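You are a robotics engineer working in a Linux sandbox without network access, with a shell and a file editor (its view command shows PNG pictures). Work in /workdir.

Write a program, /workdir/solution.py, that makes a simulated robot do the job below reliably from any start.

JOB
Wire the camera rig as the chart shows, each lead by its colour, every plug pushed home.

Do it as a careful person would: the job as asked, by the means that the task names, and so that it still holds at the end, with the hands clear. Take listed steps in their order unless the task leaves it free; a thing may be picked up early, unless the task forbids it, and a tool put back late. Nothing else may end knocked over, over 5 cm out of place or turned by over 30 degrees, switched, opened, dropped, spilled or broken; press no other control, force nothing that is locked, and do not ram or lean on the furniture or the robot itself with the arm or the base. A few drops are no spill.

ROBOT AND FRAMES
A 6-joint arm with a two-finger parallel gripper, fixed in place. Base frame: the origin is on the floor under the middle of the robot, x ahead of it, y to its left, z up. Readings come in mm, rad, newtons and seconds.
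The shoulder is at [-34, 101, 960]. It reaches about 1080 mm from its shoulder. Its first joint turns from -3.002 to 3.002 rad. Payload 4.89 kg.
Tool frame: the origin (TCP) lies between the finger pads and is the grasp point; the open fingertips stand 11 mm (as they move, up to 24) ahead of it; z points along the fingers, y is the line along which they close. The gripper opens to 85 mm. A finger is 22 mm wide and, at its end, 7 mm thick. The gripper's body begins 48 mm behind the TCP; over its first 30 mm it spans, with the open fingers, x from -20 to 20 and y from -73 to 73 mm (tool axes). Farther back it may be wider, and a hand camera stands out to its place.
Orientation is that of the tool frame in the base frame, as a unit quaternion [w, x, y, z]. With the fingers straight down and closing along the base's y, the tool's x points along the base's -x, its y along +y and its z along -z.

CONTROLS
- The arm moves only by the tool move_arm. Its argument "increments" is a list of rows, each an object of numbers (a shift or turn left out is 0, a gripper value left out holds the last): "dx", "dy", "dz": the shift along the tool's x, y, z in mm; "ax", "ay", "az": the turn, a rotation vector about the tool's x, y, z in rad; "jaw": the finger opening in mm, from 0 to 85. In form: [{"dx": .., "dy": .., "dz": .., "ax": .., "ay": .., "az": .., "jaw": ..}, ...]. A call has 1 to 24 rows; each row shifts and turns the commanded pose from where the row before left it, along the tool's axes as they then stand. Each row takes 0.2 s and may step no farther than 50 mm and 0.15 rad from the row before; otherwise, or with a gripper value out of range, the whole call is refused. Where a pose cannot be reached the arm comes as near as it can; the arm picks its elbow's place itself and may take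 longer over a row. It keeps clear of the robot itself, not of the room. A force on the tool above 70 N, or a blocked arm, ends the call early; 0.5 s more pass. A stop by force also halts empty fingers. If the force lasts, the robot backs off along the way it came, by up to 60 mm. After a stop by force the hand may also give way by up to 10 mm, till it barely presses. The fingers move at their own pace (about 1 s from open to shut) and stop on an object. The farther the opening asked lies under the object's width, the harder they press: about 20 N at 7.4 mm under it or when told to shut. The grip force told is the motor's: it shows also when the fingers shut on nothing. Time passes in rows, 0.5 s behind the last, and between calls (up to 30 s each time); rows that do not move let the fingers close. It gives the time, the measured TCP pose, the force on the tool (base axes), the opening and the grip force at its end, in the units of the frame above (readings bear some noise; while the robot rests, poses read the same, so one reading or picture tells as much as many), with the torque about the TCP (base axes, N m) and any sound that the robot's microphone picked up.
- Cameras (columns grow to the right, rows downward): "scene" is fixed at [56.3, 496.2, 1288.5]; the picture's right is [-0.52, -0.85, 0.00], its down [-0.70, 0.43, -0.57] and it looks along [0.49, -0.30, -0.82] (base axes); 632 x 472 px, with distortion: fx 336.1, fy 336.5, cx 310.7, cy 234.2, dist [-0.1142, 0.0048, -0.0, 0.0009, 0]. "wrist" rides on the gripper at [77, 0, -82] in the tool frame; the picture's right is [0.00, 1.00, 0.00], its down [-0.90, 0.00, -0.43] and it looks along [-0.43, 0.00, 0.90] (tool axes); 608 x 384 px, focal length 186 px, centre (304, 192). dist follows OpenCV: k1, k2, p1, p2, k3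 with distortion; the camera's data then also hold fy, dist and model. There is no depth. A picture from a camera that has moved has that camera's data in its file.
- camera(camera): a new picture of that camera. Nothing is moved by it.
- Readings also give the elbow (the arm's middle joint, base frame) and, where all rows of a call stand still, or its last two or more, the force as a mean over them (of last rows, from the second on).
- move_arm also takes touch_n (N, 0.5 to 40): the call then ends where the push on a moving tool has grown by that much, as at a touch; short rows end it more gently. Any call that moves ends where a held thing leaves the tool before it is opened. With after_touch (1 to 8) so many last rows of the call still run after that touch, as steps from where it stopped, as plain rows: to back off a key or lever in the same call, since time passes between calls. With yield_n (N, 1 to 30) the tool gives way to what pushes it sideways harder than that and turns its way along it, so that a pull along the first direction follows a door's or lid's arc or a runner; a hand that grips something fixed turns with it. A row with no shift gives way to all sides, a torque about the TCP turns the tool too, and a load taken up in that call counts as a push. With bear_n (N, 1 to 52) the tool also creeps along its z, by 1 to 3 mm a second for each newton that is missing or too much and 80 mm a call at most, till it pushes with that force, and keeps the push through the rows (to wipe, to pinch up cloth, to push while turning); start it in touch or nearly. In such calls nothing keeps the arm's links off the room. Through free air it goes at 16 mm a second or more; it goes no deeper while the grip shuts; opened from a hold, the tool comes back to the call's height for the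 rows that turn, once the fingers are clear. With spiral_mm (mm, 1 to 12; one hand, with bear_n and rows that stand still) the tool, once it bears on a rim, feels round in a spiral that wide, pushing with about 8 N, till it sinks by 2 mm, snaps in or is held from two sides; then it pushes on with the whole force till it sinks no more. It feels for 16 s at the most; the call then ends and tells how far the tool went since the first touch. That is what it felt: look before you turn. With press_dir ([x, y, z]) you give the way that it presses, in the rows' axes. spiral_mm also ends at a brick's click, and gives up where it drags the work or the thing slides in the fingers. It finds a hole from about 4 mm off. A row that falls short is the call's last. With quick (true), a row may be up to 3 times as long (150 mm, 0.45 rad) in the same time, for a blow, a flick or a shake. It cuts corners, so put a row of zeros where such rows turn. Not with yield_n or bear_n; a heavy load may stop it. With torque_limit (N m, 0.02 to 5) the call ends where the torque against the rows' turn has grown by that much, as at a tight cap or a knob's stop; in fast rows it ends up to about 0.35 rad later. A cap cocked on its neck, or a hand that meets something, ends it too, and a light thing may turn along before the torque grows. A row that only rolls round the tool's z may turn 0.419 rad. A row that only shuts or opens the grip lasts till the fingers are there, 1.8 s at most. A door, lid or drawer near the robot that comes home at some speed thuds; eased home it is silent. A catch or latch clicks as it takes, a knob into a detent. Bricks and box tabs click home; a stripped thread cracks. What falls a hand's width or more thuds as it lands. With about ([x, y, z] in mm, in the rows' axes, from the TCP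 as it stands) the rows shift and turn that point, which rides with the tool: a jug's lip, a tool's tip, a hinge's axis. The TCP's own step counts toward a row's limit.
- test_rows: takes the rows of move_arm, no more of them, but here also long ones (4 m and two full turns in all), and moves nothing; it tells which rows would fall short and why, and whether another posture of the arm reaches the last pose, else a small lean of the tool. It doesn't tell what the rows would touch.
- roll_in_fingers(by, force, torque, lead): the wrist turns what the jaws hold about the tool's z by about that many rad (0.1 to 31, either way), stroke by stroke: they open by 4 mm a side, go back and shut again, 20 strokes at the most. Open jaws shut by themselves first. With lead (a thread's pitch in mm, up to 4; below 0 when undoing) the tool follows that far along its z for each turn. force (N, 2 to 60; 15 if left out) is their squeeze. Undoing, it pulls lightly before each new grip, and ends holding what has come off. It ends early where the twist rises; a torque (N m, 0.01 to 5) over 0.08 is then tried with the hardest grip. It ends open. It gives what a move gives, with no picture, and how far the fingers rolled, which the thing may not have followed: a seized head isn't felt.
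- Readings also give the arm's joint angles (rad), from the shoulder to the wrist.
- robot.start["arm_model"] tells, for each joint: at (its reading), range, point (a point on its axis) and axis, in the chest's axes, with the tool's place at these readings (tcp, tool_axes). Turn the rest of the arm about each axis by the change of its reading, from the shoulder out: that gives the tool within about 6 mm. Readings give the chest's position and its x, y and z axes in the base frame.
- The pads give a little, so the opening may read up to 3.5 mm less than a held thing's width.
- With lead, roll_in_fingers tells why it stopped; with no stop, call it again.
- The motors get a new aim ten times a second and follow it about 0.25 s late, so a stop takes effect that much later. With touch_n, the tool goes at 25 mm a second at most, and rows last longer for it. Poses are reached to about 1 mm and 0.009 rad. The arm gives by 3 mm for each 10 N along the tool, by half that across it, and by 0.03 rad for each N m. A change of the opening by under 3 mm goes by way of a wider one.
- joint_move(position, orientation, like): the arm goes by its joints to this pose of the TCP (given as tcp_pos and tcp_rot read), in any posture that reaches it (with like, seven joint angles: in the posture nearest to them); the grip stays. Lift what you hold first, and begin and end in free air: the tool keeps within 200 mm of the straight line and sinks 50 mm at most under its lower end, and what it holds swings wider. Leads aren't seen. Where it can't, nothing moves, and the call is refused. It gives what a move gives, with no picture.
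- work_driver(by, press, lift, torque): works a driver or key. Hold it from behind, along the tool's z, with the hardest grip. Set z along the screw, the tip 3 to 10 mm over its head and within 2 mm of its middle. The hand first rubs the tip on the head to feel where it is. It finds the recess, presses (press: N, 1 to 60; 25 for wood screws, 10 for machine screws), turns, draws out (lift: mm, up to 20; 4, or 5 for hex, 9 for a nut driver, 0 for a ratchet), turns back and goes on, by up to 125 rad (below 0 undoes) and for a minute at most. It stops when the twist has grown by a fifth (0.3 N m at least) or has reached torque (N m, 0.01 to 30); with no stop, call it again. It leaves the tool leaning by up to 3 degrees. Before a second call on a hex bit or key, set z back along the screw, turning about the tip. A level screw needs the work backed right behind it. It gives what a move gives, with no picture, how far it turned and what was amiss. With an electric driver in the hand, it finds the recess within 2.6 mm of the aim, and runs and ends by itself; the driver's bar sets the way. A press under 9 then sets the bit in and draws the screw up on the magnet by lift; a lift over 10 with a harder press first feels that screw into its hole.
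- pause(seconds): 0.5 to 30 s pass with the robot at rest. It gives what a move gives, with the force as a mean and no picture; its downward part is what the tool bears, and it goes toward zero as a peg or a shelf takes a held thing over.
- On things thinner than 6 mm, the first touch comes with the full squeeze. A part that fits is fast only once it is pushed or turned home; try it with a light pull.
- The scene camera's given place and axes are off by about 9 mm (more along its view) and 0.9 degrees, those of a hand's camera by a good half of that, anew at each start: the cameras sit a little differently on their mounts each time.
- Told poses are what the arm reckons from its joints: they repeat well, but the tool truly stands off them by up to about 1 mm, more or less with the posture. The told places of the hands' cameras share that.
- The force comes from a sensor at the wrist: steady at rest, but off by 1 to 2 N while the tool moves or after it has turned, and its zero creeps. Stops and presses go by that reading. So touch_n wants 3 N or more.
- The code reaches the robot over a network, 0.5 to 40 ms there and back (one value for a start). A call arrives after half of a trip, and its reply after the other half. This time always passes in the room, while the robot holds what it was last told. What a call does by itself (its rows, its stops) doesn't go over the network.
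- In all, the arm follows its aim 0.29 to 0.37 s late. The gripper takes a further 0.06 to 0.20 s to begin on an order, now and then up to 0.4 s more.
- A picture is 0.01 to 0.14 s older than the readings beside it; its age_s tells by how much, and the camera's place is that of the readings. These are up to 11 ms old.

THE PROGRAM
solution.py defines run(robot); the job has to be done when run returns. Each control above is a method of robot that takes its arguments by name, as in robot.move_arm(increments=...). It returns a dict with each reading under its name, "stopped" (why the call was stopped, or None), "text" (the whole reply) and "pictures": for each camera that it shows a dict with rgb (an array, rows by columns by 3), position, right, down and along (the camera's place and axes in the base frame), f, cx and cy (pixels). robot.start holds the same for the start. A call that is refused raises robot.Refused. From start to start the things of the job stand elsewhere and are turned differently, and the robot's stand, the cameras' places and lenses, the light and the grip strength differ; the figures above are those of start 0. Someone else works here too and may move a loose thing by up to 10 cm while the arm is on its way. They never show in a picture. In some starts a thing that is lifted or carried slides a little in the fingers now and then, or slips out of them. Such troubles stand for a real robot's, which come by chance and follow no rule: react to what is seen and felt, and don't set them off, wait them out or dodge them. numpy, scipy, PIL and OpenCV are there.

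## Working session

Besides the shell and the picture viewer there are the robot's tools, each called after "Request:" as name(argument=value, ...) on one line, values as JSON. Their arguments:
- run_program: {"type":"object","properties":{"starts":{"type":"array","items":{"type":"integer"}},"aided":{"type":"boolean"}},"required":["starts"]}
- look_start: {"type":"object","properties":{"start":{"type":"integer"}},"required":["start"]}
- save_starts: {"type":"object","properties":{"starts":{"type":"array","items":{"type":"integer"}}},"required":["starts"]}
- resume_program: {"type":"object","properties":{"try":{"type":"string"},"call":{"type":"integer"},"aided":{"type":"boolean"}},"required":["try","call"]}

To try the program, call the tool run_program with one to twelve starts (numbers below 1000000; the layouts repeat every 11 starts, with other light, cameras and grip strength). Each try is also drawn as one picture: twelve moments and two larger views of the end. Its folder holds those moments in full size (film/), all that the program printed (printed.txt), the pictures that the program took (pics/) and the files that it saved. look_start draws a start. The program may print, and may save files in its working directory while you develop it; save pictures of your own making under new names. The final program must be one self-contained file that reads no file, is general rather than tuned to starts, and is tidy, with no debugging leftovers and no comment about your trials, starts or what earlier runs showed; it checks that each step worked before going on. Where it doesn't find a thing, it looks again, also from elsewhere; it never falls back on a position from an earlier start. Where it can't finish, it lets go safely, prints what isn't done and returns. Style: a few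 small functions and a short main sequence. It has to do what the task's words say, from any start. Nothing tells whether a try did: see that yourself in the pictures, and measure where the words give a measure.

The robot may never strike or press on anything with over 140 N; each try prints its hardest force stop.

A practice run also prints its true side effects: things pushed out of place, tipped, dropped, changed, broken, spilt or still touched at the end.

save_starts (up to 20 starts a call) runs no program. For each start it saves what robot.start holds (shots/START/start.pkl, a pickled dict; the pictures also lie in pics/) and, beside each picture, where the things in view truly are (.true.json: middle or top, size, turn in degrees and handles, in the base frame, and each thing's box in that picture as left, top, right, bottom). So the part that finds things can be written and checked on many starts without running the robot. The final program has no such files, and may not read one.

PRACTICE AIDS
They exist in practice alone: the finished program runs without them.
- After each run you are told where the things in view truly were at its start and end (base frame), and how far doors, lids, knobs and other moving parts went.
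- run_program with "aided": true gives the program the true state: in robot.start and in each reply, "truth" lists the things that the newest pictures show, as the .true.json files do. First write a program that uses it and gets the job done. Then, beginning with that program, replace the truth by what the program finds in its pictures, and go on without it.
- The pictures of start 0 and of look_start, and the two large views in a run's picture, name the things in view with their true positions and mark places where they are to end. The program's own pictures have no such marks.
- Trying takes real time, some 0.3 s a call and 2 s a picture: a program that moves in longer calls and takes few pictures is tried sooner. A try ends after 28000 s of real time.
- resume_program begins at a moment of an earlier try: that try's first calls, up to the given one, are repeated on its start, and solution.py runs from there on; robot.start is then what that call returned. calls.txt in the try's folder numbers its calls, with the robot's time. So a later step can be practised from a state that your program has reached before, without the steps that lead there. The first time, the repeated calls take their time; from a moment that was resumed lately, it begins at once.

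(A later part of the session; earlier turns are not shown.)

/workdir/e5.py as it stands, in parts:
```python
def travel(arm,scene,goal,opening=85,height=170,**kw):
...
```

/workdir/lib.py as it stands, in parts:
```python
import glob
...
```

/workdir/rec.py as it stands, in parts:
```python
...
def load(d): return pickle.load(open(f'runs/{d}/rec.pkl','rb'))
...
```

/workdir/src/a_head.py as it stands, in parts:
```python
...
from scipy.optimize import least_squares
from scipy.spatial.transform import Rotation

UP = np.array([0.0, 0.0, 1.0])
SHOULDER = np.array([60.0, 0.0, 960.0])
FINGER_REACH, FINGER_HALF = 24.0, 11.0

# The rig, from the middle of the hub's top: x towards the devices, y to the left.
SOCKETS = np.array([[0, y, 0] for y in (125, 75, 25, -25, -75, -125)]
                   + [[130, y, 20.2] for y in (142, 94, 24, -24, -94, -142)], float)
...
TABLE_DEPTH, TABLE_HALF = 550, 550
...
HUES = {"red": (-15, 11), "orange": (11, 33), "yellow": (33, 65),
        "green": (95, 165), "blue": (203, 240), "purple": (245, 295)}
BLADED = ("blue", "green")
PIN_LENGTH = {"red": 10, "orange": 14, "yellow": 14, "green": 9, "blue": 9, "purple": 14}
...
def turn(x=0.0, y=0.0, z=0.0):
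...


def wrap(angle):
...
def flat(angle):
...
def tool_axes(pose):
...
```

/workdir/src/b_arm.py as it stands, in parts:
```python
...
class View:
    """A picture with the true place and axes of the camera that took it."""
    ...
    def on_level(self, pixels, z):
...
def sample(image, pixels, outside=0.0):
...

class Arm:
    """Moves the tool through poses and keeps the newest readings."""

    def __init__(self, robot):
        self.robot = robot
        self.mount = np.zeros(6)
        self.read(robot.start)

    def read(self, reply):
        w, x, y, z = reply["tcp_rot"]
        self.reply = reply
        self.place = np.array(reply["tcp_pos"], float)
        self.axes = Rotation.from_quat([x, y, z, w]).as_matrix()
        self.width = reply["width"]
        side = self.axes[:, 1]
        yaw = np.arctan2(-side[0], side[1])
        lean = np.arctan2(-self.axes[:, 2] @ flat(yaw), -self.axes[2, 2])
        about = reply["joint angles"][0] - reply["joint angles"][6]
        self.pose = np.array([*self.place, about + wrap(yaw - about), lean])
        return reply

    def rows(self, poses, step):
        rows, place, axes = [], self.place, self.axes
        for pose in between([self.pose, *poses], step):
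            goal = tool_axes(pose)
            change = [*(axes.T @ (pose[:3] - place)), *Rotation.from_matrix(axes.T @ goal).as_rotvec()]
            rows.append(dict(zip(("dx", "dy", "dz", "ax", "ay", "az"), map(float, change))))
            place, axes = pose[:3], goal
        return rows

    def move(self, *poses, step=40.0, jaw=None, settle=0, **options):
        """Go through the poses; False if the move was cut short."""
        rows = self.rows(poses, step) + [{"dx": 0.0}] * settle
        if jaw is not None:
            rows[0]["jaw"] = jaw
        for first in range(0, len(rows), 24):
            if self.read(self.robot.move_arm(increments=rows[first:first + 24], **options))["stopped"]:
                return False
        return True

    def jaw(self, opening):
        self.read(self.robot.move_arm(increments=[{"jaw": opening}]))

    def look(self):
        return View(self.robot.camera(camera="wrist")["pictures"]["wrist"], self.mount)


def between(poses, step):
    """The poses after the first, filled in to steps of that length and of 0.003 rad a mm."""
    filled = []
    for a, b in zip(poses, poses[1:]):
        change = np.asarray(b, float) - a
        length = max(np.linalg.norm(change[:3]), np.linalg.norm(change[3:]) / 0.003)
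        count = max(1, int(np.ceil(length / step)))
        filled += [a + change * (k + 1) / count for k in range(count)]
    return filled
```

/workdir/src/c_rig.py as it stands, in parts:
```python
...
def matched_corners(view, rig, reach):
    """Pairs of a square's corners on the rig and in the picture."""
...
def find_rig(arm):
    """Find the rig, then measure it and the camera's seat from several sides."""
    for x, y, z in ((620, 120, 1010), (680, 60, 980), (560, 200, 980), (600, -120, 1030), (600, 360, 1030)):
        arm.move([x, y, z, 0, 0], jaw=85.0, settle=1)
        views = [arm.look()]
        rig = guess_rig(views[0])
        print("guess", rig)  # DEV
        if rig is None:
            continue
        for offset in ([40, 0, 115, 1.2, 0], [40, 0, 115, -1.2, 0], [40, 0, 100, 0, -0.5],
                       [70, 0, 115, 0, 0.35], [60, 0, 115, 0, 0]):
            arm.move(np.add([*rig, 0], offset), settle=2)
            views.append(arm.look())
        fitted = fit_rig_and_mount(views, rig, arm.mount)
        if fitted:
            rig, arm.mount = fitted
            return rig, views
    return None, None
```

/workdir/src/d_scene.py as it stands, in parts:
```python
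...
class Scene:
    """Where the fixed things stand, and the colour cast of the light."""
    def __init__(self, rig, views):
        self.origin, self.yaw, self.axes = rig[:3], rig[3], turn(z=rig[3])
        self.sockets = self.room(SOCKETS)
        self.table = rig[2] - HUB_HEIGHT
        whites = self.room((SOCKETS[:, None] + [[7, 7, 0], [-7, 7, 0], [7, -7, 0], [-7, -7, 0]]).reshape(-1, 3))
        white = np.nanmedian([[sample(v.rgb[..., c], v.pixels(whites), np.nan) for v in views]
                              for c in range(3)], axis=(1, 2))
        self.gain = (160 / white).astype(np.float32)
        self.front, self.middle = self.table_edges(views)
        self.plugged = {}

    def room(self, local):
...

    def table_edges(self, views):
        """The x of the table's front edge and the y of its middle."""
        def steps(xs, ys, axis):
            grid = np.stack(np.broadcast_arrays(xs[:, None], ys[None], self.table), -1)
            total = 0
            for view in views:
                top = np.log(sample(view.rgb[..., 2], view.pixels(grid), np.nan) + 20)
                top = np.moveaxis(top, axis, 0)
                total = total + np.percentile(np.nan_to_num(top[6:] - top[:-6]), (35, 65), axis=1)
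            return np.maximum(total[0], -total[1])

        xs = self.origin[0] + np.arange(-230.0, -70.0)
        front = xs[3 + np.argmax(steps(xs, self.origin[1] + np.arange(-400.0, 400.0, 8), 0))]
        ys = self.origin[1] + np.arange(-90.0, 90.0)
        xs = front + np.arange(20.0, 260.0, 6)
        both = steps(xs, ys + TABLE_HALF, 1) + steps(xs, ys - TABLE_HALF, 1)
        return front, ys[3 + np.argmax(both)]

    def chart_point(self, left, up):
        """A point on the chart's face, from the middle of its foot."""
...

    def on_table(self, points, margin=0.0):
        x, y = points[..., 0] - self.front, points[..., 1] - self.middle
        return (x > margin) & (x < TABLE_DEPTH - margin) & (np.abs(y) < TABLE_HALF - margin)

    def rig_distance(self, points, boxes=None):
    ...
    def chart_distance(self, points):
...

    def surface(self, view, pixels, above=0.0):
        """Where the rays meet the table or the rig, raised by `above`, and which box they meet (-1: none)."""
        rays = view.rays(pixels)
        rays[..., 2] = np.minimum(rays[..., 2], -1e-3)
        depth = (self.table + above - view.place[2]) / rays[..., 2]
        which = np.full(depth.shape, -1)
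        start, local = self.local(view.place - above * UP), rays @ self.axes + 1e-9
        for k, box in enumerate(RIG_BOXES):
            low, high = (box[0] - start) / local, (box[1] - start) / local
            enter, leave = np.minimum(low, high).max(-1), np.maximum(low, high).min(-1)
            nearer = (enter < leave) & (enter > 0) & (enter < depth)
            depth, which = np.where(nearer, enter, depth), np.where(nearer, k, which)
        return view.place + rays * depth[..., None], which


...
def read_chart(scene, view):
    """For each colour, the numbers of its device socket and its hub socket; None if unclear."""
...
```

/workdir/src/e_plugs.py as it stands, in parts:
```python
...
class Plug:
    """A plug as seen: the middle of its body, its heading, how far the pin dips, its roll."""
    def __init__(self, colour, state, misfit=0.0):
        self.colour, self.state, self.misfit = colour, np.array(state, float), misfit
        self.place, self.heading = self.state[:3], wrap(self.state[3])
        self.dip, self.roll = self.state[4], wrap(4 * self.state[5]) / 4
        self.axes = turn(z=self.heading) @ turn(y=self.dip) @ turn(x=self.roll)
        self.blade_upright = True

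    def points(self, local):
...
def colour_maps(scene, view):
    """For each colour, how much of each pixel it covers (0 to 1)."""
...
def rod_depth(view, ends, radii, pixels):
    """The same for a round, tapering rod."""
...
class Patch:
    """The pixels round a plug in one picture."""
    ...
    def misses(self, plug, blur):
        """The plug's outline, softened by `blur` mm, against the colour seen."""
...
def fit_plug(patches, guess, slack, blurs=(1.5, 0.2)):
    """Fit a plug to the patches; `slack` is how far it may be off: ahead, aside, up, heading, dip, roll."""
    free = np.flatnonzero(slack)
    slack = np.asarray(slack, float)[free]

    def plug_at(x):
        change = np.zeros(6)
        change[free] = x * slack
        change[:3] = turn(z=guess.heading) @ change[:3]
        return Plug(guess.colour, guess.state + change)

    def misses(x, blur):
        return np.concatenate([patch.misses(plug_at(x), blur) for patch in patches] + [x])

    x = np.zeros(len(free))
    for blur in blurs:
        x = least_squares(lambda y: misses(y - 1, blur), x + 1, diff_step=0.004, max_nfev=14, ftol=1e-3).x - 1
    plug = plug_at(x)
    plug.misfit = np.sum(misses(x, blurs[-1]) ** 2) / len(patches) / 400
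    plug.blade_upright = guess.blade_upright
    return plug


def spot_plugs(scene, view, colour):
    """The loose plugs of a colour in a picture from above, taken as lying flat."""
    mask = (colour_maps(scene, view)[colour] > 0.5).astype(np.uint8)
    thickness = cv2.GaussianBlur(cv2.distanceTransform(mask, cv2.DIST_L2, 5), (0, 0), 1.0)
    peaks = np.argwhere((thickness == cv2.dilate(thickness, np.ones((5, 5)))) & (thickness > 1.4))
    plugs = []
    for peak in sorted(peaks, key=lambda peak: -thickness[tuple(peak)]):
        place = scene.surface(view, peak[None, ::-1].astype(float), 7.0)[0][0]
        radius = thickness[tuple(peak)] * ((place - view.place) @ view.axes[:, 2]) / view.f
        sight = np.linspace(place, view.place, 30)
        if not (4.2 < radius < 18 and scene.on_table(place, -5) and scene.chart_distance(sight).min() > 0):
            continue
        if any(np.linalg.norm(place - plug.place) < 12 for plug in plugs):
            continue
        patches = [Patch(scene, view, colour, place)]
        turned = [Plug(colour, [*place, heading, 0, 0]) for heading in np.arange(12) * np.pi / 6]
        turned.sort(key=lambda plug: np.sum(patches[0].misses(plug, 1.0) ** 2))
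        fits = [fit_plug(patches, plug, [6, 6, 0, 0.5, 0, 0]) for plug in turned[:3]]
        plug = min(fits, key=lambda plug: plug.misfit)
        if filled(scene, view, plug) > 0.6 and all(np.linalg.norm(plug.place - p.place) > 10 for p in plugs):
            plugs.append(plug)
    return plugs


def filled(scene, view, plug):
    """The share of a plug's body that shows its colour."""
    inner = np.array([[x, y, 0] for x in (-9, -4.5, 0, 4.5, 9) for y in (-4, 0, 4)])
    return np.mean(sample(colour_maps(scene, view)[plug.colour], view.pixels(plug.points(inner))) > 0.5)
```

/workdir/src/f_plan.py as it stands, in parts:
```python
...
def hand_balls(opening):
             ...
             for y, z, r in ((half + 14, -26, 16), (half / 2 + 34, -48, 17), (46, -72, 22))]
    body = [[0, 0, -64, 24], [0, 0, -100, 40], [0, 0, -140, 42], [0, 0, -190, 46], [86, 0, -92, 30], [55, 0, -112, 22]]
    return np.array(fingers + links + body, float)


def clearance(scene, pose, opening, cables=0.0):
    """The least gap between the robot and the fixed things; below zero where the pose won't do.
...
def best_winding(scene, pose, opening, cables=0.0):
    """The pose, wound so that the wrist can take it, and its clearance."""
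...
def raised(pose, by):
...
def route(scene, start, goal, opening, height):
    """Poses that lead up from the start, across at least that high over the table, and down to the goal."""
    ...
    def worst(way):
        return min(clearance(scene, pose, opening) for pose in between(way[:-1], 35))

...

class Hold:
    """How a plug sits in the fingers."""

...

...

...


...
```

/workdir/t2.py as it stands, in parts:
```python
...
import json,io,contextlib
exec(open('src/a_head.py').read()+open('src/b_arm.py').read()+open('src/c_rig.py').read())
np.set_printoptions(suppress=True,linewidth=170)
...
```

View /workdir/v/a.png

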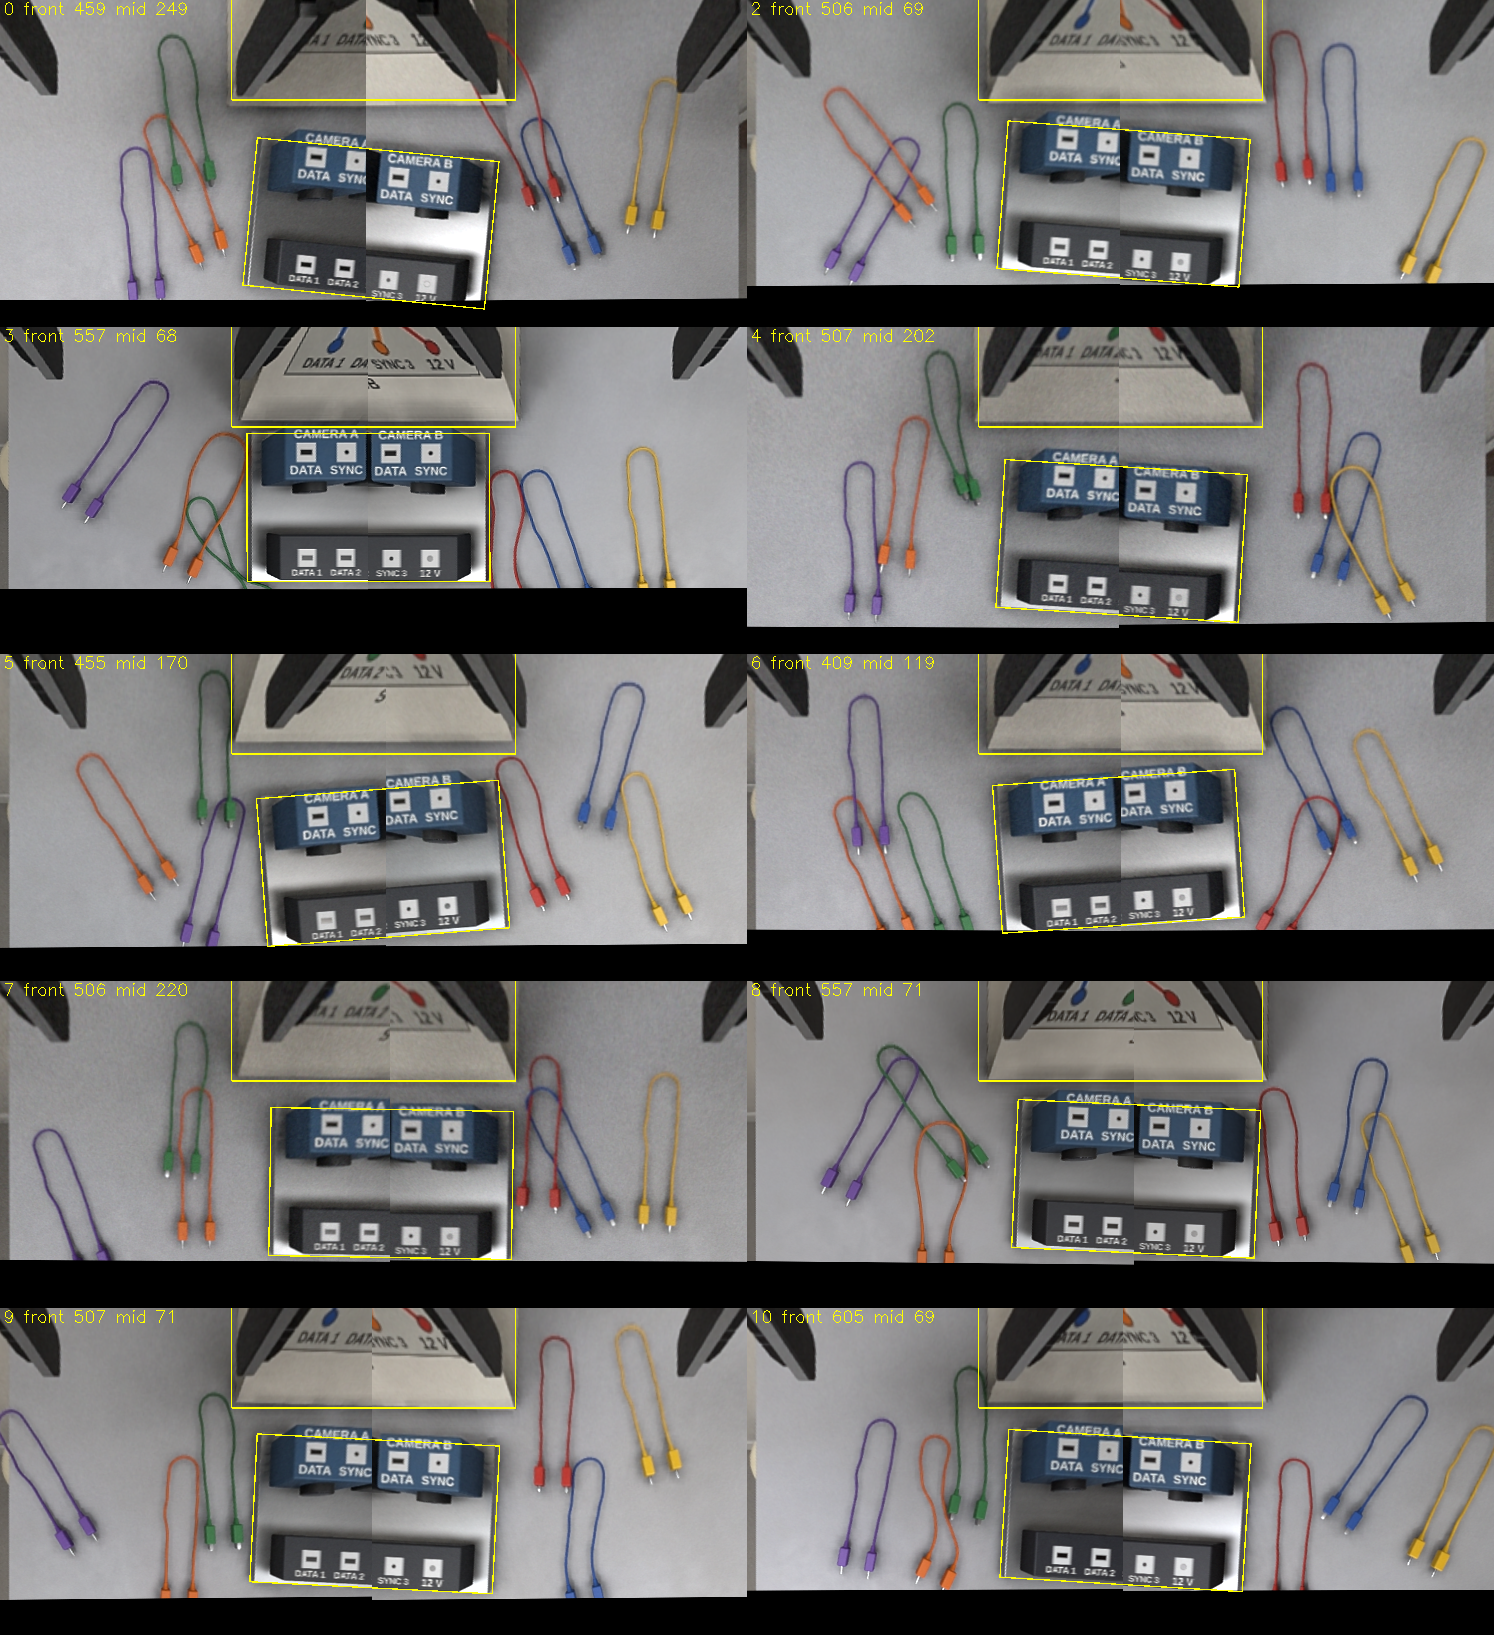

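```bash
cd /workdir; python3 - <<'E'
import re
p='src/a_head.py'; s=open(p).read()
s=s.replace("from scipy.spatial.transform import Rotation","from scipy.spatial import cKDTree\nfrom scipy.spatial.transform import Rotation")
s=s.replace("FINGER_REACH, FINGER_HALF = 24.0, 11.0","FINGER_REACH, FINGER_HALF = 24.0, 11.0\nWIDE, AJAR = 85.0, 23.0")
open(p,'w').write(s)

p='src/b_arm.py'; s=open(p).read()
a=s.index("class Arm:"); b=s.index("def between(")
s=s[:a]+'''class Arm:
    """Moves the tool through poses and keeps the newest readings."""

    def __init__(self, robot):
        self.robot = robot
        self.mount = np.zeros(6)
        self.aim = np.eye(3)
        self.read(robot.start)

    def read(self, reply):
        w, x, y, z = reply["tcp_rot"]
        self.reply = reply
        self.place = np.array(reply["tcp_pos"], float)
        self.axes = Rotation.from_quat([x, y, z, w]).as_matrix()
        self.width = reply["width"]
        if reply.get("stopped") or np.abs(self.axes - self.aim).max() > 0.04:
            self.aim = self.axes
        side = self.aim[:, 1]
        yaw = np.arctan2(-side[0], side[1])
        lean = np.arctan2(-self.aim[:, 2] @ flat(yaw), -self.aim[2, 2])
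        about = reply["joint angles"][0] - reply["joint angles"][6]
        self.pose = np.array([*self.place, about + wrap(yaw - about), lean])
        return not reply.get("stopped")

    def move(self, *poses, step=46.0, jaw=None, rest=0, **options):
        """Go through the poses and rest for so many rows; False if the move was cut short."""
        poses = between([self.pose, *poses], step)
        poses += poses[-1:] * rest
        for first in range(0, len(poses), 24):
            rows, place = [], self.place
            for pose in poses[first:first + 24]:
                goal = tool_axes(pose)
                change = [*(self.aim.T @ (pose[:3] - place)), *Rotation.from_matrix(self.aim.T @ goal).as_rotvec()]
                rows.append(dict(zip(("dx", "dy", "dz", "ax", "ay", "az"), map(float, change))))
                place, self.aim = pose[:3], goal
            if jaw is not None:
                rows[0]["jaw"] = jaw
            if not self.read(self.robot.move_arm(increments=rows, **options)):
                return False
        return True

    def jaw(self, opening):
        self.read(self.robot.move_arm(increments=[{"jaw": opening}]))

    def feel_in(self):
        """Bear straight down, feel round for a hole and push into it."""
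        self.read(self.robot.move_arm(increments=[{"dx": 0.0}] * 3, bear_n=22, spiral_mm=5,
                                      press_dir=(-self.axes[2]).tolist()))

    def look(self):
        return View(self.robot.camera(camera="wrist")["pictures"]["wrist"], self.mount)


'''+s[b:]
s=s.replace("np.linalg.norm(change[3:]) / 0.003)","np.linalg.norm(change[3:]) / 0.0028)").replace("of 0.003 rad a mm","of 0.0028 rad a mm")
open(p,'w').write(s)

p='src/c_rig.py'; s=open(p).read()
s=s.replace("jaw=85.0, settle=1","jaw=WIDE, rest=1").replace("settle=2","rest=2")
s=s.replace('''        print("guess", rig)  # DEV\n''','')
open(p,'w').write(s)

p='src/d_scene.py'; s=open(p).read()
s=s.replace('''    def surface(self, view''','''    def before_chart(self, view, points):
        """Which of the points the chart doesn't hide."""
        sight = points + np.linspace(0.02, 1, 20)[:, None, None] * (view.place - points)
        return self.chart_distance(sight).min(0) > 0

    def surface(self, view''')
s=s.replace("        self.plugged = {}\n","        self.wiring, self.plugged = None, {}\n")
s=s.replace('''    def table_edges(self''','''    def filled_sockets(self, colour):
        return [k for k in self.wiring[colour] if k in self.plugged]

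    def empty_sockets(self, colour):
        return [k for k in self.wiring[colour] if k not in self.plugged]

    def table_edges(self''')
s=s.replace('''    def on_table(self, points, margin=0.0):
        x, y = points[..., 0] - self.front, points[..., 1] - self.middle
        return (x > margin) & (x < TABLE_DEPTH - margin) & (np.abs(y) < TABLE_HALF - margin)
''','''    def edge_distance(self, points):
        return np.minimum(TABLE_DEPTH / 2 - np.abs(points[..., 0] - self.front - TABLE_DEPTH / 2),
                          TABLE_HALF - np.abs(points[..., 1] - self.middle))
''')
open(p,'w').write(s)

p='src/e_plugs.py'; s=open(p).read()
s=s.replace("        self.blade_upright = True\n","").replace("    plug.blade_upright = guess.blade_upright\n","")
a=s.index("def spot_plugs(")
s=s[:a]+'''def filled(scene, view, plug):
    """The share of a plug's body that shows its colour."""
    inner = np.array([[x, y, 0] for x in (-9, -4.5, 0, 4.5, 9) for y in (-4, 0, 4)])
    return np.mean(sample(colour_maps(scene, view)[plug.colour], view.pixels(plug.points(inner))) > 0.5)


def standing(scene, colour, socket):
    return Plug(colour, [*scene.sockets[socket] + 13 * UP, scene.yaw, np.pi / 2, 0])


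def thick_places(scene, view, colour):
    """Where a colour shows on the table in a patch as thick as a plug, the thickest first."""
    mask = (colour_maps(scene, view)[colour] > 0.5).astype(np.uint8)
    thickness = cv2.GaussianBlur(cv2.distanceTransform(mask, cv2.DIST_L2, 5), (0, 0), 1.0)
    peaks = np.argwhere((thickness == cv2.dilate(thickness, np.ones((5, 5)))) & (thickness > 1.4))
    peaks = peaks[np.argsort(-thickness[tuple(peaks.T)])]
    pixels = peaks[:, ::-1].astype(float)
    places, boxes = scene.surface(view, pixels, 7.0)
    radii = thickness[tuple(peaks.T)] * ((places - view.place) @ view.axes[:, 2]) / view.f
    good = (radii > 4.2) & (radii < 18) & (boxes < 1) & (scene.edge_distance(places) > -5)
    for socket in scene.filled_sockets(colour):
        good &= rod_depth(view, scene.sockets[socket] + [0 * UP, 35 * UP], (10, 10), pixels) < 0
    return places[good & scene.before_chart(view, places)]


def spot_plugs(scene, views, colour):
    """The loose plugs of a colour in pictures from above, taken as lying flat."""
    sights = [(view, place) for view in views for place in thick_places(scene, view, colour)]
    plugs = []
    for view, place in sorted(sights, key=lambda s: (s[1] - s[0].place) @ s[0].axes[:, 2] // 40
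                              + np.linalg.norm(s[1] - s[0].place) // 40):
        if any(np.linalg.norm(place - plug.place) < 13 for plug in plugs):
            continue
        patches = [Patch(scene, view, colour, place)]
        turned = [Plug(colour, [*place, heading, 0, 0]) for heading in np.arange(12) * np.pi / 6]
        turned.sort(key=lambda plug: np.sum(patches[0].misses(plug, 1.0) ** 2))
        fits = [fit_plug(patches, plug, [6, 6, 0, 0.5, 0, 0]) for plug in turned[:3]]
        plug = min(fits, key=lambda plug: plug.misfit)
        if filled(scene, view, plug) > 0.6 and all(np.linalg.norm(plug.place - p.place) > 11 for p in plugs):
            plugs.append(plug)
    return plugs


class Leads:
    """The leads as seen from above: points on each, and how many pieces other leads cut it into."""

    def __init__(self, scene, views):
        self.scene, self.views = scene, views
        self.points, self.pieces = {}, {}
        for colour in HUES:
            seen = [self.seen(view, colour) for view in views]
            self.points[colour] = np.vstack([points for points, _ in seen])
            self.pieces[colour] = max(seen, key=lambda pair: len(pair[0]))[1]

    def seen(self, view, colour):
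        mask = (colour_maps(self.scene, view)[colour] > 0.5).astype(np.uint8)
        _, labels, stats, _ = cv2.connectedComponentsWithStats(mask)
        cells = np.argwhere(mask * (stats[labels, cv2.CC_STAT_AREA] > 12))
        points, boxes = self.scene.surface(view, cells[:, ::-1].astype(float), 3.0)
        good = (boxes < 1) & (self.scene.edge_distance(points) > 4) & self.scene.before_chart(view, points)
        return points[good], len(set(labels[tuple(cells[good].T)]))

    def space(self, colour, around, reach):
        """A function that tells the free space at places, once the lead within `reach` of `around` is gone."""
        own = self.points[colour][np.linalg.norm(self.points[colour] - around, axis=1) > reach]
        tree = cKDTree(np.vstack([own, SHOULDER, *(self.points[c] for c in HUES if c != colour)])[:, :2])
        scene = self.scene
        return lambda places: np.min([tree.query(places[..., :2])[0], scene.edge_distance(places) - 10,
                                      scene.rig_distance(places) - 15, scene.chart_distance(places) - 15], 0)


def crowding(scene, views, plug, along, heights):
    """How much of the room for the fingers beside a plug is taken, at those heights from its middle."""
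    spots = np.array([[x, side * y, z] for x in np.arange(*along, 1.5) for side in (-1, 1)
                      for y in np.arange(11.5, 20, 1.5) for z in heights])
    spots = plug.place + spots @ turn(z=plug.heading).T
    taken = [np.min([sample(colour_maps(scene, view)[colour], view.pixels(spots)) for view in views], 0)
             for colour in HUES]
    return np.mean(np.max(taken, 0) > 0.6)


def blade_on_edge(hold, views):
    """Whether the held plug's blade stands across the line of the jaws, by where its edges show."""
    def edges(view, y):
        spots = [[x, side * (y + out), 0] for x in (16, 17.5, 19, 20.5) for side in (-1, 1) for out in (-1.1, 1.1)]
        shades = np.log(sample(view.rgb.mean(2), hold.view.pixels(hold.seen.points(spots))) + 12).reshape(4, 2, 2)
        return np.abs(np.diff(shades, axis=2).mean(0)).min()

    print("   blade", np.array([[edges(view, y) for y in (2.3, 6.1)] for view in views]).round(2).tolist())  # DEV
    return sum(edges(view, 2.3) - edges(view, 6.1) for view in views) > 0
'''
open(p,'w').write(s)

p='src/f_plan.py'; s=open(p).read()
s=s.replace("[86, 0, -92, 30]","[86, 0, -92, 28]")
s=s.replace("return min(clearance(scene, pose, opening) for pose in between(way[:-1], 35))","return min(clearance(scene, pose, opening, 35) for pose in between(way[:-1], 35)[1:] + way[-2:-1])")
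a=s.index("class Hold:")
s=s[:a]+'''def travel(arm, scene, goal, opening, height, **options):
    """Take the empty hand to a pose, over the rig's cables where it has to cross them."""
    goal = best_winding(scene, np.array(goal, float), opening)[0]
    if scene.rig_distance(np.linspace(arm.place, goal[:3], 20) * [1, 1, 0] + scene.table * UP).min() < 40:
        height = max(height, 185)
    return arm.move(*route(scene, arm.pose, goal, opening, height), jaw=opening, rest=1, **options)


class Hold:
    """How a plug sits in the fingers."""

    def __init__(self, plug, place, axes):
        self.colour = plug.colour
        self.place, pin = axes.T @ (plug.place - place) * [1, 0, 1], axes.T @ plug.axes[:, 0] * [1, 0, 1]
        self.reversed = pin[0] < 0
        self.lean = np.arctan2(pin[2], abs(pin[0])) * (-1 if self.reversed else 1)
        self.tip = self.place + (13 + PIN_LENGTH[plug.colour]) * pin / np.linalg.norm(pin)
        self.view = self.seen = None

    def lying(self, place, heading):
        """The tool pose at which the plug lies level there."""
        pose = np.array([0, 0, 0, heading + (0 if self.reversed else np.pi), self.lean])
        pose[:3] = place - tool_axes(pose) @ self.place
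        return pose

    def upright(self, tip, yaw):
        """The tool pose at which the plug points down with its tip there."""
        pose = np.array([0, 0, 0, yaw, self.lean - np.pi / 2])
        pose[:3] = tip - tool_axes(pose) @ self.tip
        return pose


def grip_pose(plug, lean, reverse=False, under=4.5):
    """The tool pose with the finger ends behind the body's front and that far under its middle."""
    angle = lean + plug.dip
    ahead = 10 - FINGER_REACH * np.sin(angle) - FINGER_HALF * np.cos(angle) if lean else 0.0
    place = plug.place + ahead * flat(plug.heading)
    place[2] += FINGER_REACH * np.cos(lean) + FINGER_HALF * np.sin(lean) - under
    return np.array([*place, plug.heading + (0 if reverse else np.pi), lean])


def planned_hold(plug, pose):
    return Hold(plug, pose[:3], tool_axes(pose))


def entry_yaw(scene, hold, socket, on_edge, wish=0.0):
    """The best yaw of the hand for pushing the held plug into a socket, and the clearance there."""
    turns = np.arange(-4, 5) * np.pi / 8
    if hold.colour in BLADED:
        turns = [-np.pi / 2, np.pi / 2] if on_edge else [0.0]
    home = scene.sockets[socket] - (PIN_LENGTH[hold.colour] - 4) * UP

    def gaps(yaw):
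        return [clearance(scene, hold.upright(home, yaw), AJAR, cables) for cables in (0, 35)]

    def merit(yaw):
        hard, soft = gaps(yaw)
        return 5 * min(hard, 5) + min(soft, 5) - 4 * abs(yaw - wish)

    yaw = max(scene.yaw + np.array(turns), key=merit)
    return yaw, gaps(yaw)[0]


def tilt_for(scene, plug, margin=4.0):
    """A lean of the hand at which it can grip the plug and also push it into its socket, or None."""
    for lean in (1.1, 0.95, 0.8):
        pose = grip_pose(plug, lean)
        if best_winding(scene, pose, AJAR, 25)[1] > margin and best_winding(scene, raised(pose, 60), AJAR)[1] > 0:
            hold = planned_hold(plug, pose)
            if all(entry_yaw(scene, hold, socket, on_edge)[1] > 1 for socket in scene.empty_sockets(plug.colour)
                   for on_edge in {True, plug.colour not in BLADED}):
                return lean
    return None


def table_spots(scene):
    xs, ys = np.arange(40.0, 420, 12), np.arange(-500.0, 501, 12)
    return np.array([[scene.front + x, scene.middle + y, scene.table + 7] for x in xs for y in ys])


def easy_to_grip(scene, colour, place, heading, play):
    """Whether the leaning hand could take a plug from there, also with the plug turned by `play`."""
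    plugs = [Plug(colour, [*place, heading + off, 0, 0]) for off in (0, -play, play)]
    return all(best_winding(scene, grip_pose(plug, 1.0), AJAR, 25)[1] > 10 for plug in plugs)


def resting_places(scene, leads, plug):
    """Free places and headings to which a plug could be shifted for a leaning grip, the best first."""
    space, spots = leads.space(plug.colour, plug.place, 70), table_spots(scene)
    spots = spots[space(spots) > 14]
    choices = []
    for heading in plug.heading + np.arange(-9, 10) * 0.3:
        way = flat(heading)
        merit = np.min([space(spots + 12 * way) + 4, space(spots - 5 * way), space(spots - 25 * way) + 4,
                        np.full(len(spots), 36)], 0)
        merit -= 0.05 * np.linalg.norm(spots - plug.place, axis=1) + 3 * abs(heading - plug.heading)
        for socket in scene.filled_sockets(plug.colour):
            tail = spots - 45 * way - scene.sockets[socket]
            length = np.linalg.norm(tail[:, :2], axis=1)
            merit -= np.clip(length - 270, 0, None) + 20 * np.clip(-0.2 - tail @ way / length, 0, None)
        choices += [(merit[k], spots[k], heading) for k in np.argsort(-merit)[:60]]
    choices.sort(key=lambda choice: -choice[0])
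    return ((place, heading) for _, place, heading in choices if easy_to_grip(scene, plug.colour, place, heading, 0.15))


def landing_place(scene, leads, colour):
    """Which socket a loose lead goes into first and where its other plug can lie meanwhile, with a merit."""
    spots = table_spots(scene)
    spots = spots[np.abs(scene.local(spots)[:, 1]) > 230]
    free = np.minimum(leads.space(colour, spots[0], np.inf)(spots), 55)
    choices = []
    for socket in scene.wiring[colour]:
        away = spots - scene.sockets[socket]
        merit = free - np.abs(np.linalg.norm(away[:, :2], axis=1) - 295).clip(20) + 20
        for k in np.argsort(-merit)[:25]:
            easy = easy_to_grip(scene, colour, spots[k], np.arctan2(away[k, 1], away[k, 0]), 0.2)
            choices.append((merit[k] + 8 * easy, socket, spots[k]))
    return max(choices, key=lambda choice: choice[0])
'''
open(p,'w').write(s)
E
cat > src/g_do.py <<'E'


# ---------------------------------------------------------------- looking

def side_views(arm, rig):
    """Pictures of both halves of the table and of the rig between them."""
    side = 1 if arm.place[1] > rig[1] else -1
    arm.move(raised(arm.pose, max(0, rig[2] + 150 - arm.place[2])))
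    views = []
    for y, lean in ((300, 0.15), (300, -0.35), (0, 0.0), (-300, -0.35), (-300, 0.15)):
        arm.move([rig[0] + 75, rig[1] + side * y, rig[2] + 186, 0, lean], jaw=WIDE, rest=1)
        views.append(arm.look())
    return views


def set_up(arm):
    """The scene with the wiring that the chart shows, or None."""
    rig, views = find_rig(arm)
    if rig is None:
        return None
    scene = Scene(rig, views + side_views(arm, rig))
    for back, up, lean in ((270, 290, -0.85), (240, 340, -0.7), (300, 250, -1.0), (220, 400, -0.5)):
        travel(arm, scene, [*scene.chart_point(0, 0) + [-back, 0, up], 0, lean], WIDE, 200)
        scene.wiring = read_chart(scene, arm.look())
        if scene.wiring:
            return scene
    return None


def survey(arm, scene):
    """Look over the table, and forget any plug that no longer stands in its socket."""
    views = side_views(arm, scene.origin)
    for socket, colour in list(scene.plugged.items()):
        shares = sorted(filled(scene, view, standing(scene, colour, socket)) for view in views)
        if shares[-2] < 0.45:
            print("   not standing", colour, socket, np.round(shares, 2))  # DEV
            del scene.plugged[socket]
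    return Leads(scene, views)


def inspect(arm, scene, plug):
    """A close look at a plug from both its sides: the plug (None if it isn't there) and the pictures."""
    views = []
    for aside in (60, -60):
        place = plug.place + aside * flat(plug.heading + np.pi / 2)
        poses = [best_winding(scene, np.array([*place + 50 * flat(yaw) + up * UP, yaw, 0]), AJAR, 40)
                 for up in (55, 95, 140) for yaw in (plug.heading + np.pi, plug.heading)]
        pose = max(poses, key=lambda pair: min(pair[1], 12))[0]
        travel(arm, scene, pose, AJAR, 62)
        views.append(arm.look())
    patches = [Patch(scene, view, plug.colour, plug.place, 36) for view in views]
    guesses = [Plug(plug.colour, plug.state + [0, 0, 0, about, 0, 0]) for about in (0, np.pi)]
    plug = min((fit_plug(patches, guess, [8, 8, 8, 0.5, 0.3, 0.3]) for guess in guesses), key=lambda p: p.misfit)
    print("   seen", plug, [round(filled(scene, view, plug), 2) for view in views])  # DEV
    if min(filled(scene, view, plug) for view in views) < 0.6:
        return None, views
    if abs(plug.dip) < 0.07 and abs(plug.roll) < 0.15 and abs(plug.place[2] - scene.table - 7) < 1.8:
        level = Plug(plug.colour, [*plug.place[:2], scene.table + 7, plug.heading, 0, 0])
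        plug = fit_plug(patches, level, [3, 3, 0, 0.2, 0, 0])
    return plug, views


# ---------------------------------------------------------------- handling plugs

def let_go(arm):
    arm.jaw(AJAR)
    back = arm.pose.copy()
    back[:3] += 25 * (UP - arm.axes[:, 2])
    arm.move(back, raised(back, 30), step=20)


def pick(arm, scene, plug, lean, reverse, under):
    """Grip a plug; how it sits in the fingers, or None."""
    travel(arm, scene, raised(grip_pose(plug, lean, reverse, under), 30), AJAR, 80)
    view = arm.look()
    again = fit_plug([Patch(scene, view, plug.colour, plug.place)], plug, [6, 6, 0, 0.4, 0, 0])
    if filled(scene, view, again) < 0.6 or np.linalg.norm(again.place - plug.place) > 8:
        print("   gone", again)  # DEV
        return None
    pose = grip_pose(again, lean, reverse, under)
    pose[3] = arm.pose[3] + wrap(pose[3] - arm.pose[3])
    arm.move(raised(pose, 16), step=15)
    arm.move(pose, step=5, touch_n=7)
    if arm.place[2] < pose[2] + 2.5:
        arm.jaw(0.0)
        if 12.5 < arm.width < 16:
            hold = Hold(again, arm.place, arm.axes)
            hold.view = arm.look()
            hold.seen = fit_plug([Patch(scene, hold.view, plug.colour, again.place)], again, [3, 3, 0, 0.3, 0, 0])
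            return hold
    print("   no grip", (arm.pose - pose).round(2), arm.width)  # DEV
    let_go(arm)
    return None


def put_down(arm, scene, hold, pose):
    """Lay the held plug down at a pose, pin first so that its cable trails behind."""
    behind = raised(pose, 35)
    behind[:3] += 35 * flat(pose[3]) * (-1 if hold.reversed else 1)
    if arm.move(*route(scene, arm.pose, behind, AJAR, 65), raised(pose, 12), step=25):
        arm.move(raised(pose, -1), step=4, touch_n=5)
    let_go(arm)


def shift(arm, scene, leads, plug, under):
    """Take a plug from above and lay it where the leaning hand can get it; False if that can't be done."""
    grips = [(reverse, *best_winding(scene, grip_pose(plug, 0, reverse, under), AJAR, 20)) for reverse in (False, True)]
    grips = [(reverse, pose) for reverse, pose, gap in grips if gap > 1]
    for place, heading in resting_places(scene, leads, plug) if grips else ():
        for reverse, pose in grips:
            yaw = pose[3] + heading - plug.heading
            if clearance(scene, np.array([*place + 20 * UP, yaw, 0]), AJAR, 35) > 5:
                print("   shift to", place.round(), np.degrees(wrap(heading)).round())  # DEV
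                hold = pick(arm, scene, plug, 0, reverse, under)
                if hold:
                    goal = hold.lying(place, heading)
                    put_down(arm, scene, hold, np.array([*goal[:3], yaw, 0]))
                return bool(hold)
    return False


def give_back(arm, scene, leads, hold, origin):
    """Lay a plug that won't go in on the table again."""
    poses = (best_winding(scene, hold.lying(*spot), AJAR, 25) for spot in resting_places(scene, leads, origin))
    pose = next((pose for pose, gap in poses if gap > 4), hold.lying(origin.place, origin.heading))
    arm.move(raised(arm.pose, 60))
    put_down(arm, scene, hold, pose)


def aloft(scene, hold, place, height, yaw=None):
    """A pose that high over the table at which the held plug's cable hangs down over a place."""
    yaw = np.arctan2(place[1], place[0]) / 2 if yaw is None else yaw
    return np.array([*place[:2] - 35 * flat(yaw)[:2], scene.table + height, yaw, max(hold.lean - np.pi / 2, -0.55)])


def lay_out(arm, scene, leads, hold, socket, spot, pictures):
    """Lift the whole lead and lay its other plug at a spot, on the way to a socket."""
    start = arm.place
    middle = np.median(np.vstack([leads.points[hold.colour], start]), 0)
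    away = (spot - scene.sockets[socket]) * [1, 1, 0]
    away /= np.linalg.norm(away)
    way = [raised(arm.pose, 70), aloft(scene, hold, (start + middle) / 2, 300), aloft(scene, hold, middle, 470)]
    if scene.local(middle)[1] * scene.local(spot)[1] < 0:
        way += [aloft(scene, hold, scene.room([0, y * np.sign(scene.local(spot)[1]), 0]), 590) for y in (-220, 0, 220)]
    way.append(aloft(scene, hold, spot + 15 * away, 470))
    print("   reach", [int(clearance(scene, pose, 14)) for pose in way])  # DEV
    if not arm.move(*way, step=28, rest=8):
        return False
    pictures.append(arm.look())
    arm.robot.camera(camera="scene")  # DEV
    return arm.move(aloft(scene, hold, spot + 15 * away, 420), aloft(scene, hold, spot - 60 * away, 345), step=16)


def bring_over(arm, scene, hold, socket, pictures):
    """Lift a lead's second plug so that the slack hangs between the hub and the devices."""
    side = np.sign(scene.local(arm.place)[1])
    lifted = raised(arm.pose, 90)
    beside = aloft(scene, hold, scene.room([65, side * 200, 0]), 250)
    over = aloft(scene, hold, scene.room([65, SOCKETS[socket, 1] + side * 30, 0]), 260)
    done = arm.move(lifted, beside, over, step=25, rest=1)
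    pictures.append(arm.look())
    return done


def socket_shift(scene, view, socket):
    """How far a socket's square shows from where it was taken to be, and whether a cable lies across it."""
    local, pixels = matched_corners(view, [*scene.origin, scene.yaw], 9)
    own = np.linalg.norm(local - SOCKETS[socket], axis=1) < 20
    if not own.any():
        return None
    return (view.on_level(pixels[own], scene.sockets[socket][2]) - scene.room(local[own])).mean(0)


def plug_in(arm, scene, hold, socket, yaw):
    """Push the held plug home in a socket; False, with the plug still held, if it won't go."""
    if not arm.move(*(hold.upright(scene.sockets[socket] + up * UP, yaw) for up in (65, 32)), step=20, rest=1):
        return False
    off = socket_shift(scene, arm.look(), socket)
    print("   square", off)  # DEV
    pose = hold.upright(scene.sockets[socket] + (0 if off is None else off), yaw)
    arm.move(raised(pose, 14), step=15)
    arm.move(raised(pose, 2), step=4, touch_n=6)
    arm.feel_in()
    depth = scene.sockets[socket][2] - (arm.place + arm.axes @ hold.tip)[2]
    sank = -arm.reply.get("the tool went since the first touch", [0, 0, 0])[2]
    print("   in %d yaw %.2f" % (socket, yaw - scene.yaw), arm.reply.get("heard"), "depth %.1f sank %.1f" % (depth, sank), (arm.place + arm.axes @ hold.tip - scene.sockets[socket])[:2], arm.width)  # DEV
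    if "snap" in str(arm.reply.get("heard")) or min(depth, sank) > PIN_LENGTH[hold.colour] - 1:
        return True
    arm.move(raised(pose, 8), raised(pose, 65), step=12)
    return False


def connect(arm, scene, leads, plug, lean, under):
    """Take a plug to its socket; True if it is home."""
    colour = plug.colour
    first = not scene.filled_sockets(colour)
    _, socket, spot = landing_place(scene, leads, colour) if first else (0, scene.empty_sockets(colour)[0], None)
    print("   to", socket, spot, "lean", lean, "under", under)  # DEV
    hold = pick(arm, scene, plug, lean, False, under)
    if not hold:
        return False
    pictures = [hold.view]
    if first:
        carried = lay_out(arm, scene, leads, hold, socket, spot, pictures)
        wish = np.sign(scene.local(spot)[1]) * (1.2 if socket > 5 else 0.6)
    else:
        carried = bring_over(arm, scene, hold, socket, pictures)
        wish = np.sign(SOCKETS[scene.filled_sockets(colour)[0], 1] - SOCKETS[socket, 1]) * (1.2 if socket > 5 else 0.3)
    on_edge = colour in BLADED and blade_on_edge(hold, pictures)
    for attempt in (on_edge, not on_edge, on_edge) if carried else ():
        if arm.width > 10 and plug_in(arm, scene, hold, socket, entry_yaw(scene, hold, socket, attempt, wish)[0]):
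            scene.plugged[socket] = colour
            let_go(arm)
            return True
    if arm.width > 10:
        give_back(arm, scene, leads, hold, plug)
    return False


# ---------------------------------------------------------------- the job

def next_plug(scene, leads, setbacks):
    """The loose plug to go for: of a half-connected lead first, else one that lies free and on top."""
    def merit(plug):
        space = leads.space(plug.colour, plug.place, 27)
        free = space(plug.points([[x, y, 0] for x in (-12, 0, 8) for y in (-9, 9)])).min()
        failed = sum(np.linalg.norm(place - plug.place) < 15 for colour, place in setbacks if colour == plug.colour)
        return merits[plug.colour] + 2 * min(free, 16) + 5 * bool(tilt_for(scene, plug)) - 40 * failed

    begun = [colour for colour in HUES if len(scene.filled_sockets(colour)) == 1]
    merits = {colour: 100 for colour in begun} or {
        colour: min(landing_place(scene, leads, colour)[0], 45) / 2 - 12 * min(leads.pieces[colour], 3)
        + 8 * (colour in BLADED) for colour in HUES if not scene.filled_sockets(colour)}
    plugs = [plug for colour in merits for plug in spot_plugs(scene, leads.views, colour)]
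    print("  ", " ".join("%s%.0f" % (p.colour[0], merit(p)) for p in plugs), leads.pieces if not begun else "")  # DEV
    return max(plugs, key=merit, default=None)


def handle(arm, scene, leads, plug):
    """Connect a plug, or else lay it so that it can be connected; False if neither worked."""
    plug, views = inspect(arm, scene, plug)
    if plug is None:
        return False
    level = abs(plug.dip) < 0.2 and abs(plug.roll) < 0.2
    for lean, along in ((level and tilt_for(scene, plug), (-22, 11)), (0, (-11, 12))):
        high, low = (crowding(scene, views, plug, along, heights) for heights in ((1, 5), (-5,)))
        print("   lean", lean, "crowd %.2f %.2f" % (high, low))  # DEV
        if high < 0.03 and lean is not None and lean is not False:
            under = 2.2 if low > 0.02 else 4.5
            return connect(arm, scene, leads, plug, lean, under) if lean else shift(arm, scene, leads, plug, under)
    return False


def run(robot):
    np.set_printoptions(suppress=True, precision=1, linewidth=200)  # DEV
    arm = Arm(robot)
    scene = set_up(arm)
    if scene is None:
        print("Not done: the rig or its chart wasn't found.")
        return
    setbacks = []
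    for _ in range(40):
        leads = survey(arm, scene)
        if len(scene.plugged) == len(SOCKETS) or len(setbacks) > 5:
            break
        print("[%d] %.0fs" % (len(REC.log), arm.reply["clock"]), sorted(scene.plugged))  # DEV
        plug = next_plug(scene, leads, setbacks)
        if plug is None:
            break
        if not handle(arm, scene, leads, plug):
            setbacks.append((plug.colour, plug.place))
    missing = [colour for colour in HUES if scene.empty_sockets(colour)]
    print("Not done: " + ", ".join(missing) if missing else "All six leads are connected.")
E
cat > t8.py <<'E'
from lib import *
import time
D=pickle.load(open('survey.pkl','rb'))
exec(open('src/g_do.py').read())
for s,(rig,m,P) in D.items():
    vs=[View(p,m) for p in P]
    sc=Scene(rig,vs[:6]+vs[-2:]); sc.wiring=dict(blue=(6,0),yellow=(7,2),purple=(8,3),red=(9,5),green=(10,1),orange=(11,4))
    t0=time.time(); L=Leads(sc,vs[-2:]); t1=time.time()
    p=next_plug(sc,L,[]); t2=time.time()
    lp=landing_place(sc,L,p.colour)
    r=next(resting_places(sc,L,p))
    print(s,p,tilt_for(sc,p),lp[:2],sc.local(lp[2]),r,round(t1-t0,1),round(t2-t1,1),round(time.time()-t2,1))
E
python3 t8.py
```

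```text
   r4 r-3 o18 o18 y24 y24 g-1 g13 b44 b44 p42 p48 {'red': 5, 'orange': 4, 'yellow': 3, 'green': 3, 'blue': 2, 'purple': 1}
0 purple [ 508.8  570.4  746.7 -174.5    0.     0. ] m0.984 0.8 (np.float64(53.51494283774565), 8) [267.92 308.85 -37.  ] (array([522.98, 565.16, 746.72]), np.float64(-3.646405715052309)) 0.4 1.9 0.2
   r30 r30 o-10 o18 y36 y35 g14 g32 b38 b44 p24 p24 {'red': 2, 'orange': 6, 'yellow': 2, 'green': 3, 'blue': 2, 'purple': 5}
2 blue [ 712.9 -246.1  746.5 -177.3    0.     0. ] m0.114 0.8 (np.float64(62.10189360331373), 6) [ 66.65 441.34 -37.  ] (array([ 654.06, -263.02,  746.51]), np.float64(-3.0950446328176744)) 0.3 1.7 0.2
   o47 o48 p42 p42 {'red': 1, 'orange': 1, 'yellow': 1, 'green': 2, 'blue': 2, 'purple': 1}
3 orange [694.7 373.9 747.3 156.4   0.    0. ] m0.427 0.8 (np.float64(55.0), 11) [ 244.61 -400.24  -37.  ] (array([692.68, 384.38, 747.29]), np.float64(2.429658242168416)) 0.3 1.0 0.3
   r4 r30 o18 o-11 y48 y48 g46 b19 b32 p42 p42 {'red': 2, 'orange': 5, 'yellow': 1, 'green': 1, 'blue': 5, 'purple': 1}
4 yellow [ 592.3 -225.4  747.2 -151.     0.     0. ] m0.764 1.1 (np.float64(62.0), 2) [-47.64 298.62 -37.  ] (array([ 594.85, -226.27,  747.25]), np.float64(-2.635167142688249)) 0.3 1.4 0.2
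   r24 r24 o18 o18 y36 y36 g13 g23 b32 b32 p35 p36 {'red': 3, 'orange': 4, 'yellow': 2, 'green': 2, 'blue': 4, 'purple': 2}
5 yellow [ 562.4 -293.7  747.  -153.9    0.     0. ] m0.940 1.1 (np.float64(55.0), 7) [324.82 310.99 -37.  ] (array([ 567.42, -294.  ,  747.05]), np.float64(-2.6867069884474857)) 0.3 1.6 0.2
   r5 o36 y24 y23 g32 b15 b9 p16 p3 {'red': 5, 'orange': 2, 'yellow': 3, 'green': 7, 'blue': 2, 'purple': 2}
6 orange [ 483.6  438.4  746.5 -159.3    0.     0. ] m0.296 1.1 (np.float64(63.0), 11) [ -67.23 -375.35  -37.  ] (array([484.58, 435.08, 746.53]), np.float64(-2.7805479740007533)) 0.3 1.7 0.2
   r-28 r1 o18 o18 y24 y24 g9 g7 b32 b32 p42 {'red': 4, 'orange': 5, 'yellow': 3, 'green': 4, 'blue': 5, 'purple': 1}
7 purple [ 572.5  623.5  746.6 -161.1    0.     0. ] m0.691 None (np.float64(61.84453603260119), 3) [ -40.51 -331.72  -37.  ] (array([570.14, 608.48, 746.63]), np.float64(-3.711116582946523)) 0.3 2.0 0.3
   r-1 r24 o36 o36 y24 y24 g3 g-0 b50 b50 p18 p18 {'red': 3, 'orange': 2, 'yellow': 3, 'green': 5, 'blue': 1, 'purple': 3}
8 blue [ 712.  -287.   746.5  169.3    0.     0. ] m0.329 None (np.float64(63.0), 6) [-34.64 394.85 -37.  ] (array([ 692.65, -273.49,  746.55]), np.float64(3.554869869694373)) 0.3 1.8 0.3
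   r30 r-1 y30 y30 g6 g28 b44 p42 p42 {'red': 2, 'orange': 1, 'yellow': 2, 'green': 2, 'blue': 2, 'purple': 1}
9 blue [ 561.  -264.8  746.9 -167.8    0.     0. ] m0.590 1.1 (np.float64(63.0), 6) [-48.84 396.06 -37.  ] (array([ 570.76, -260.85,  746.86]), np.float64(-2.928686761118458)) 0.3 2.8 0.2
   o48 o48 y42 y41 g16 g-2 b50 b50 p42 p42 {'red': 2, 'orange': 1, 'yellow': 1, 'green': 3, 'blue': 1, 'purple': 1}
10 blue [ 766.9 -280.4  747.   146.2    0.     0. ] m0.174 None (np.float64(55.0), 6) [277.38 420.33 -37.  ] (array([ 765.28, -275.09,  746.98]), np.float64(1.3515625684645445)) 0.3 1.4 0.2
```

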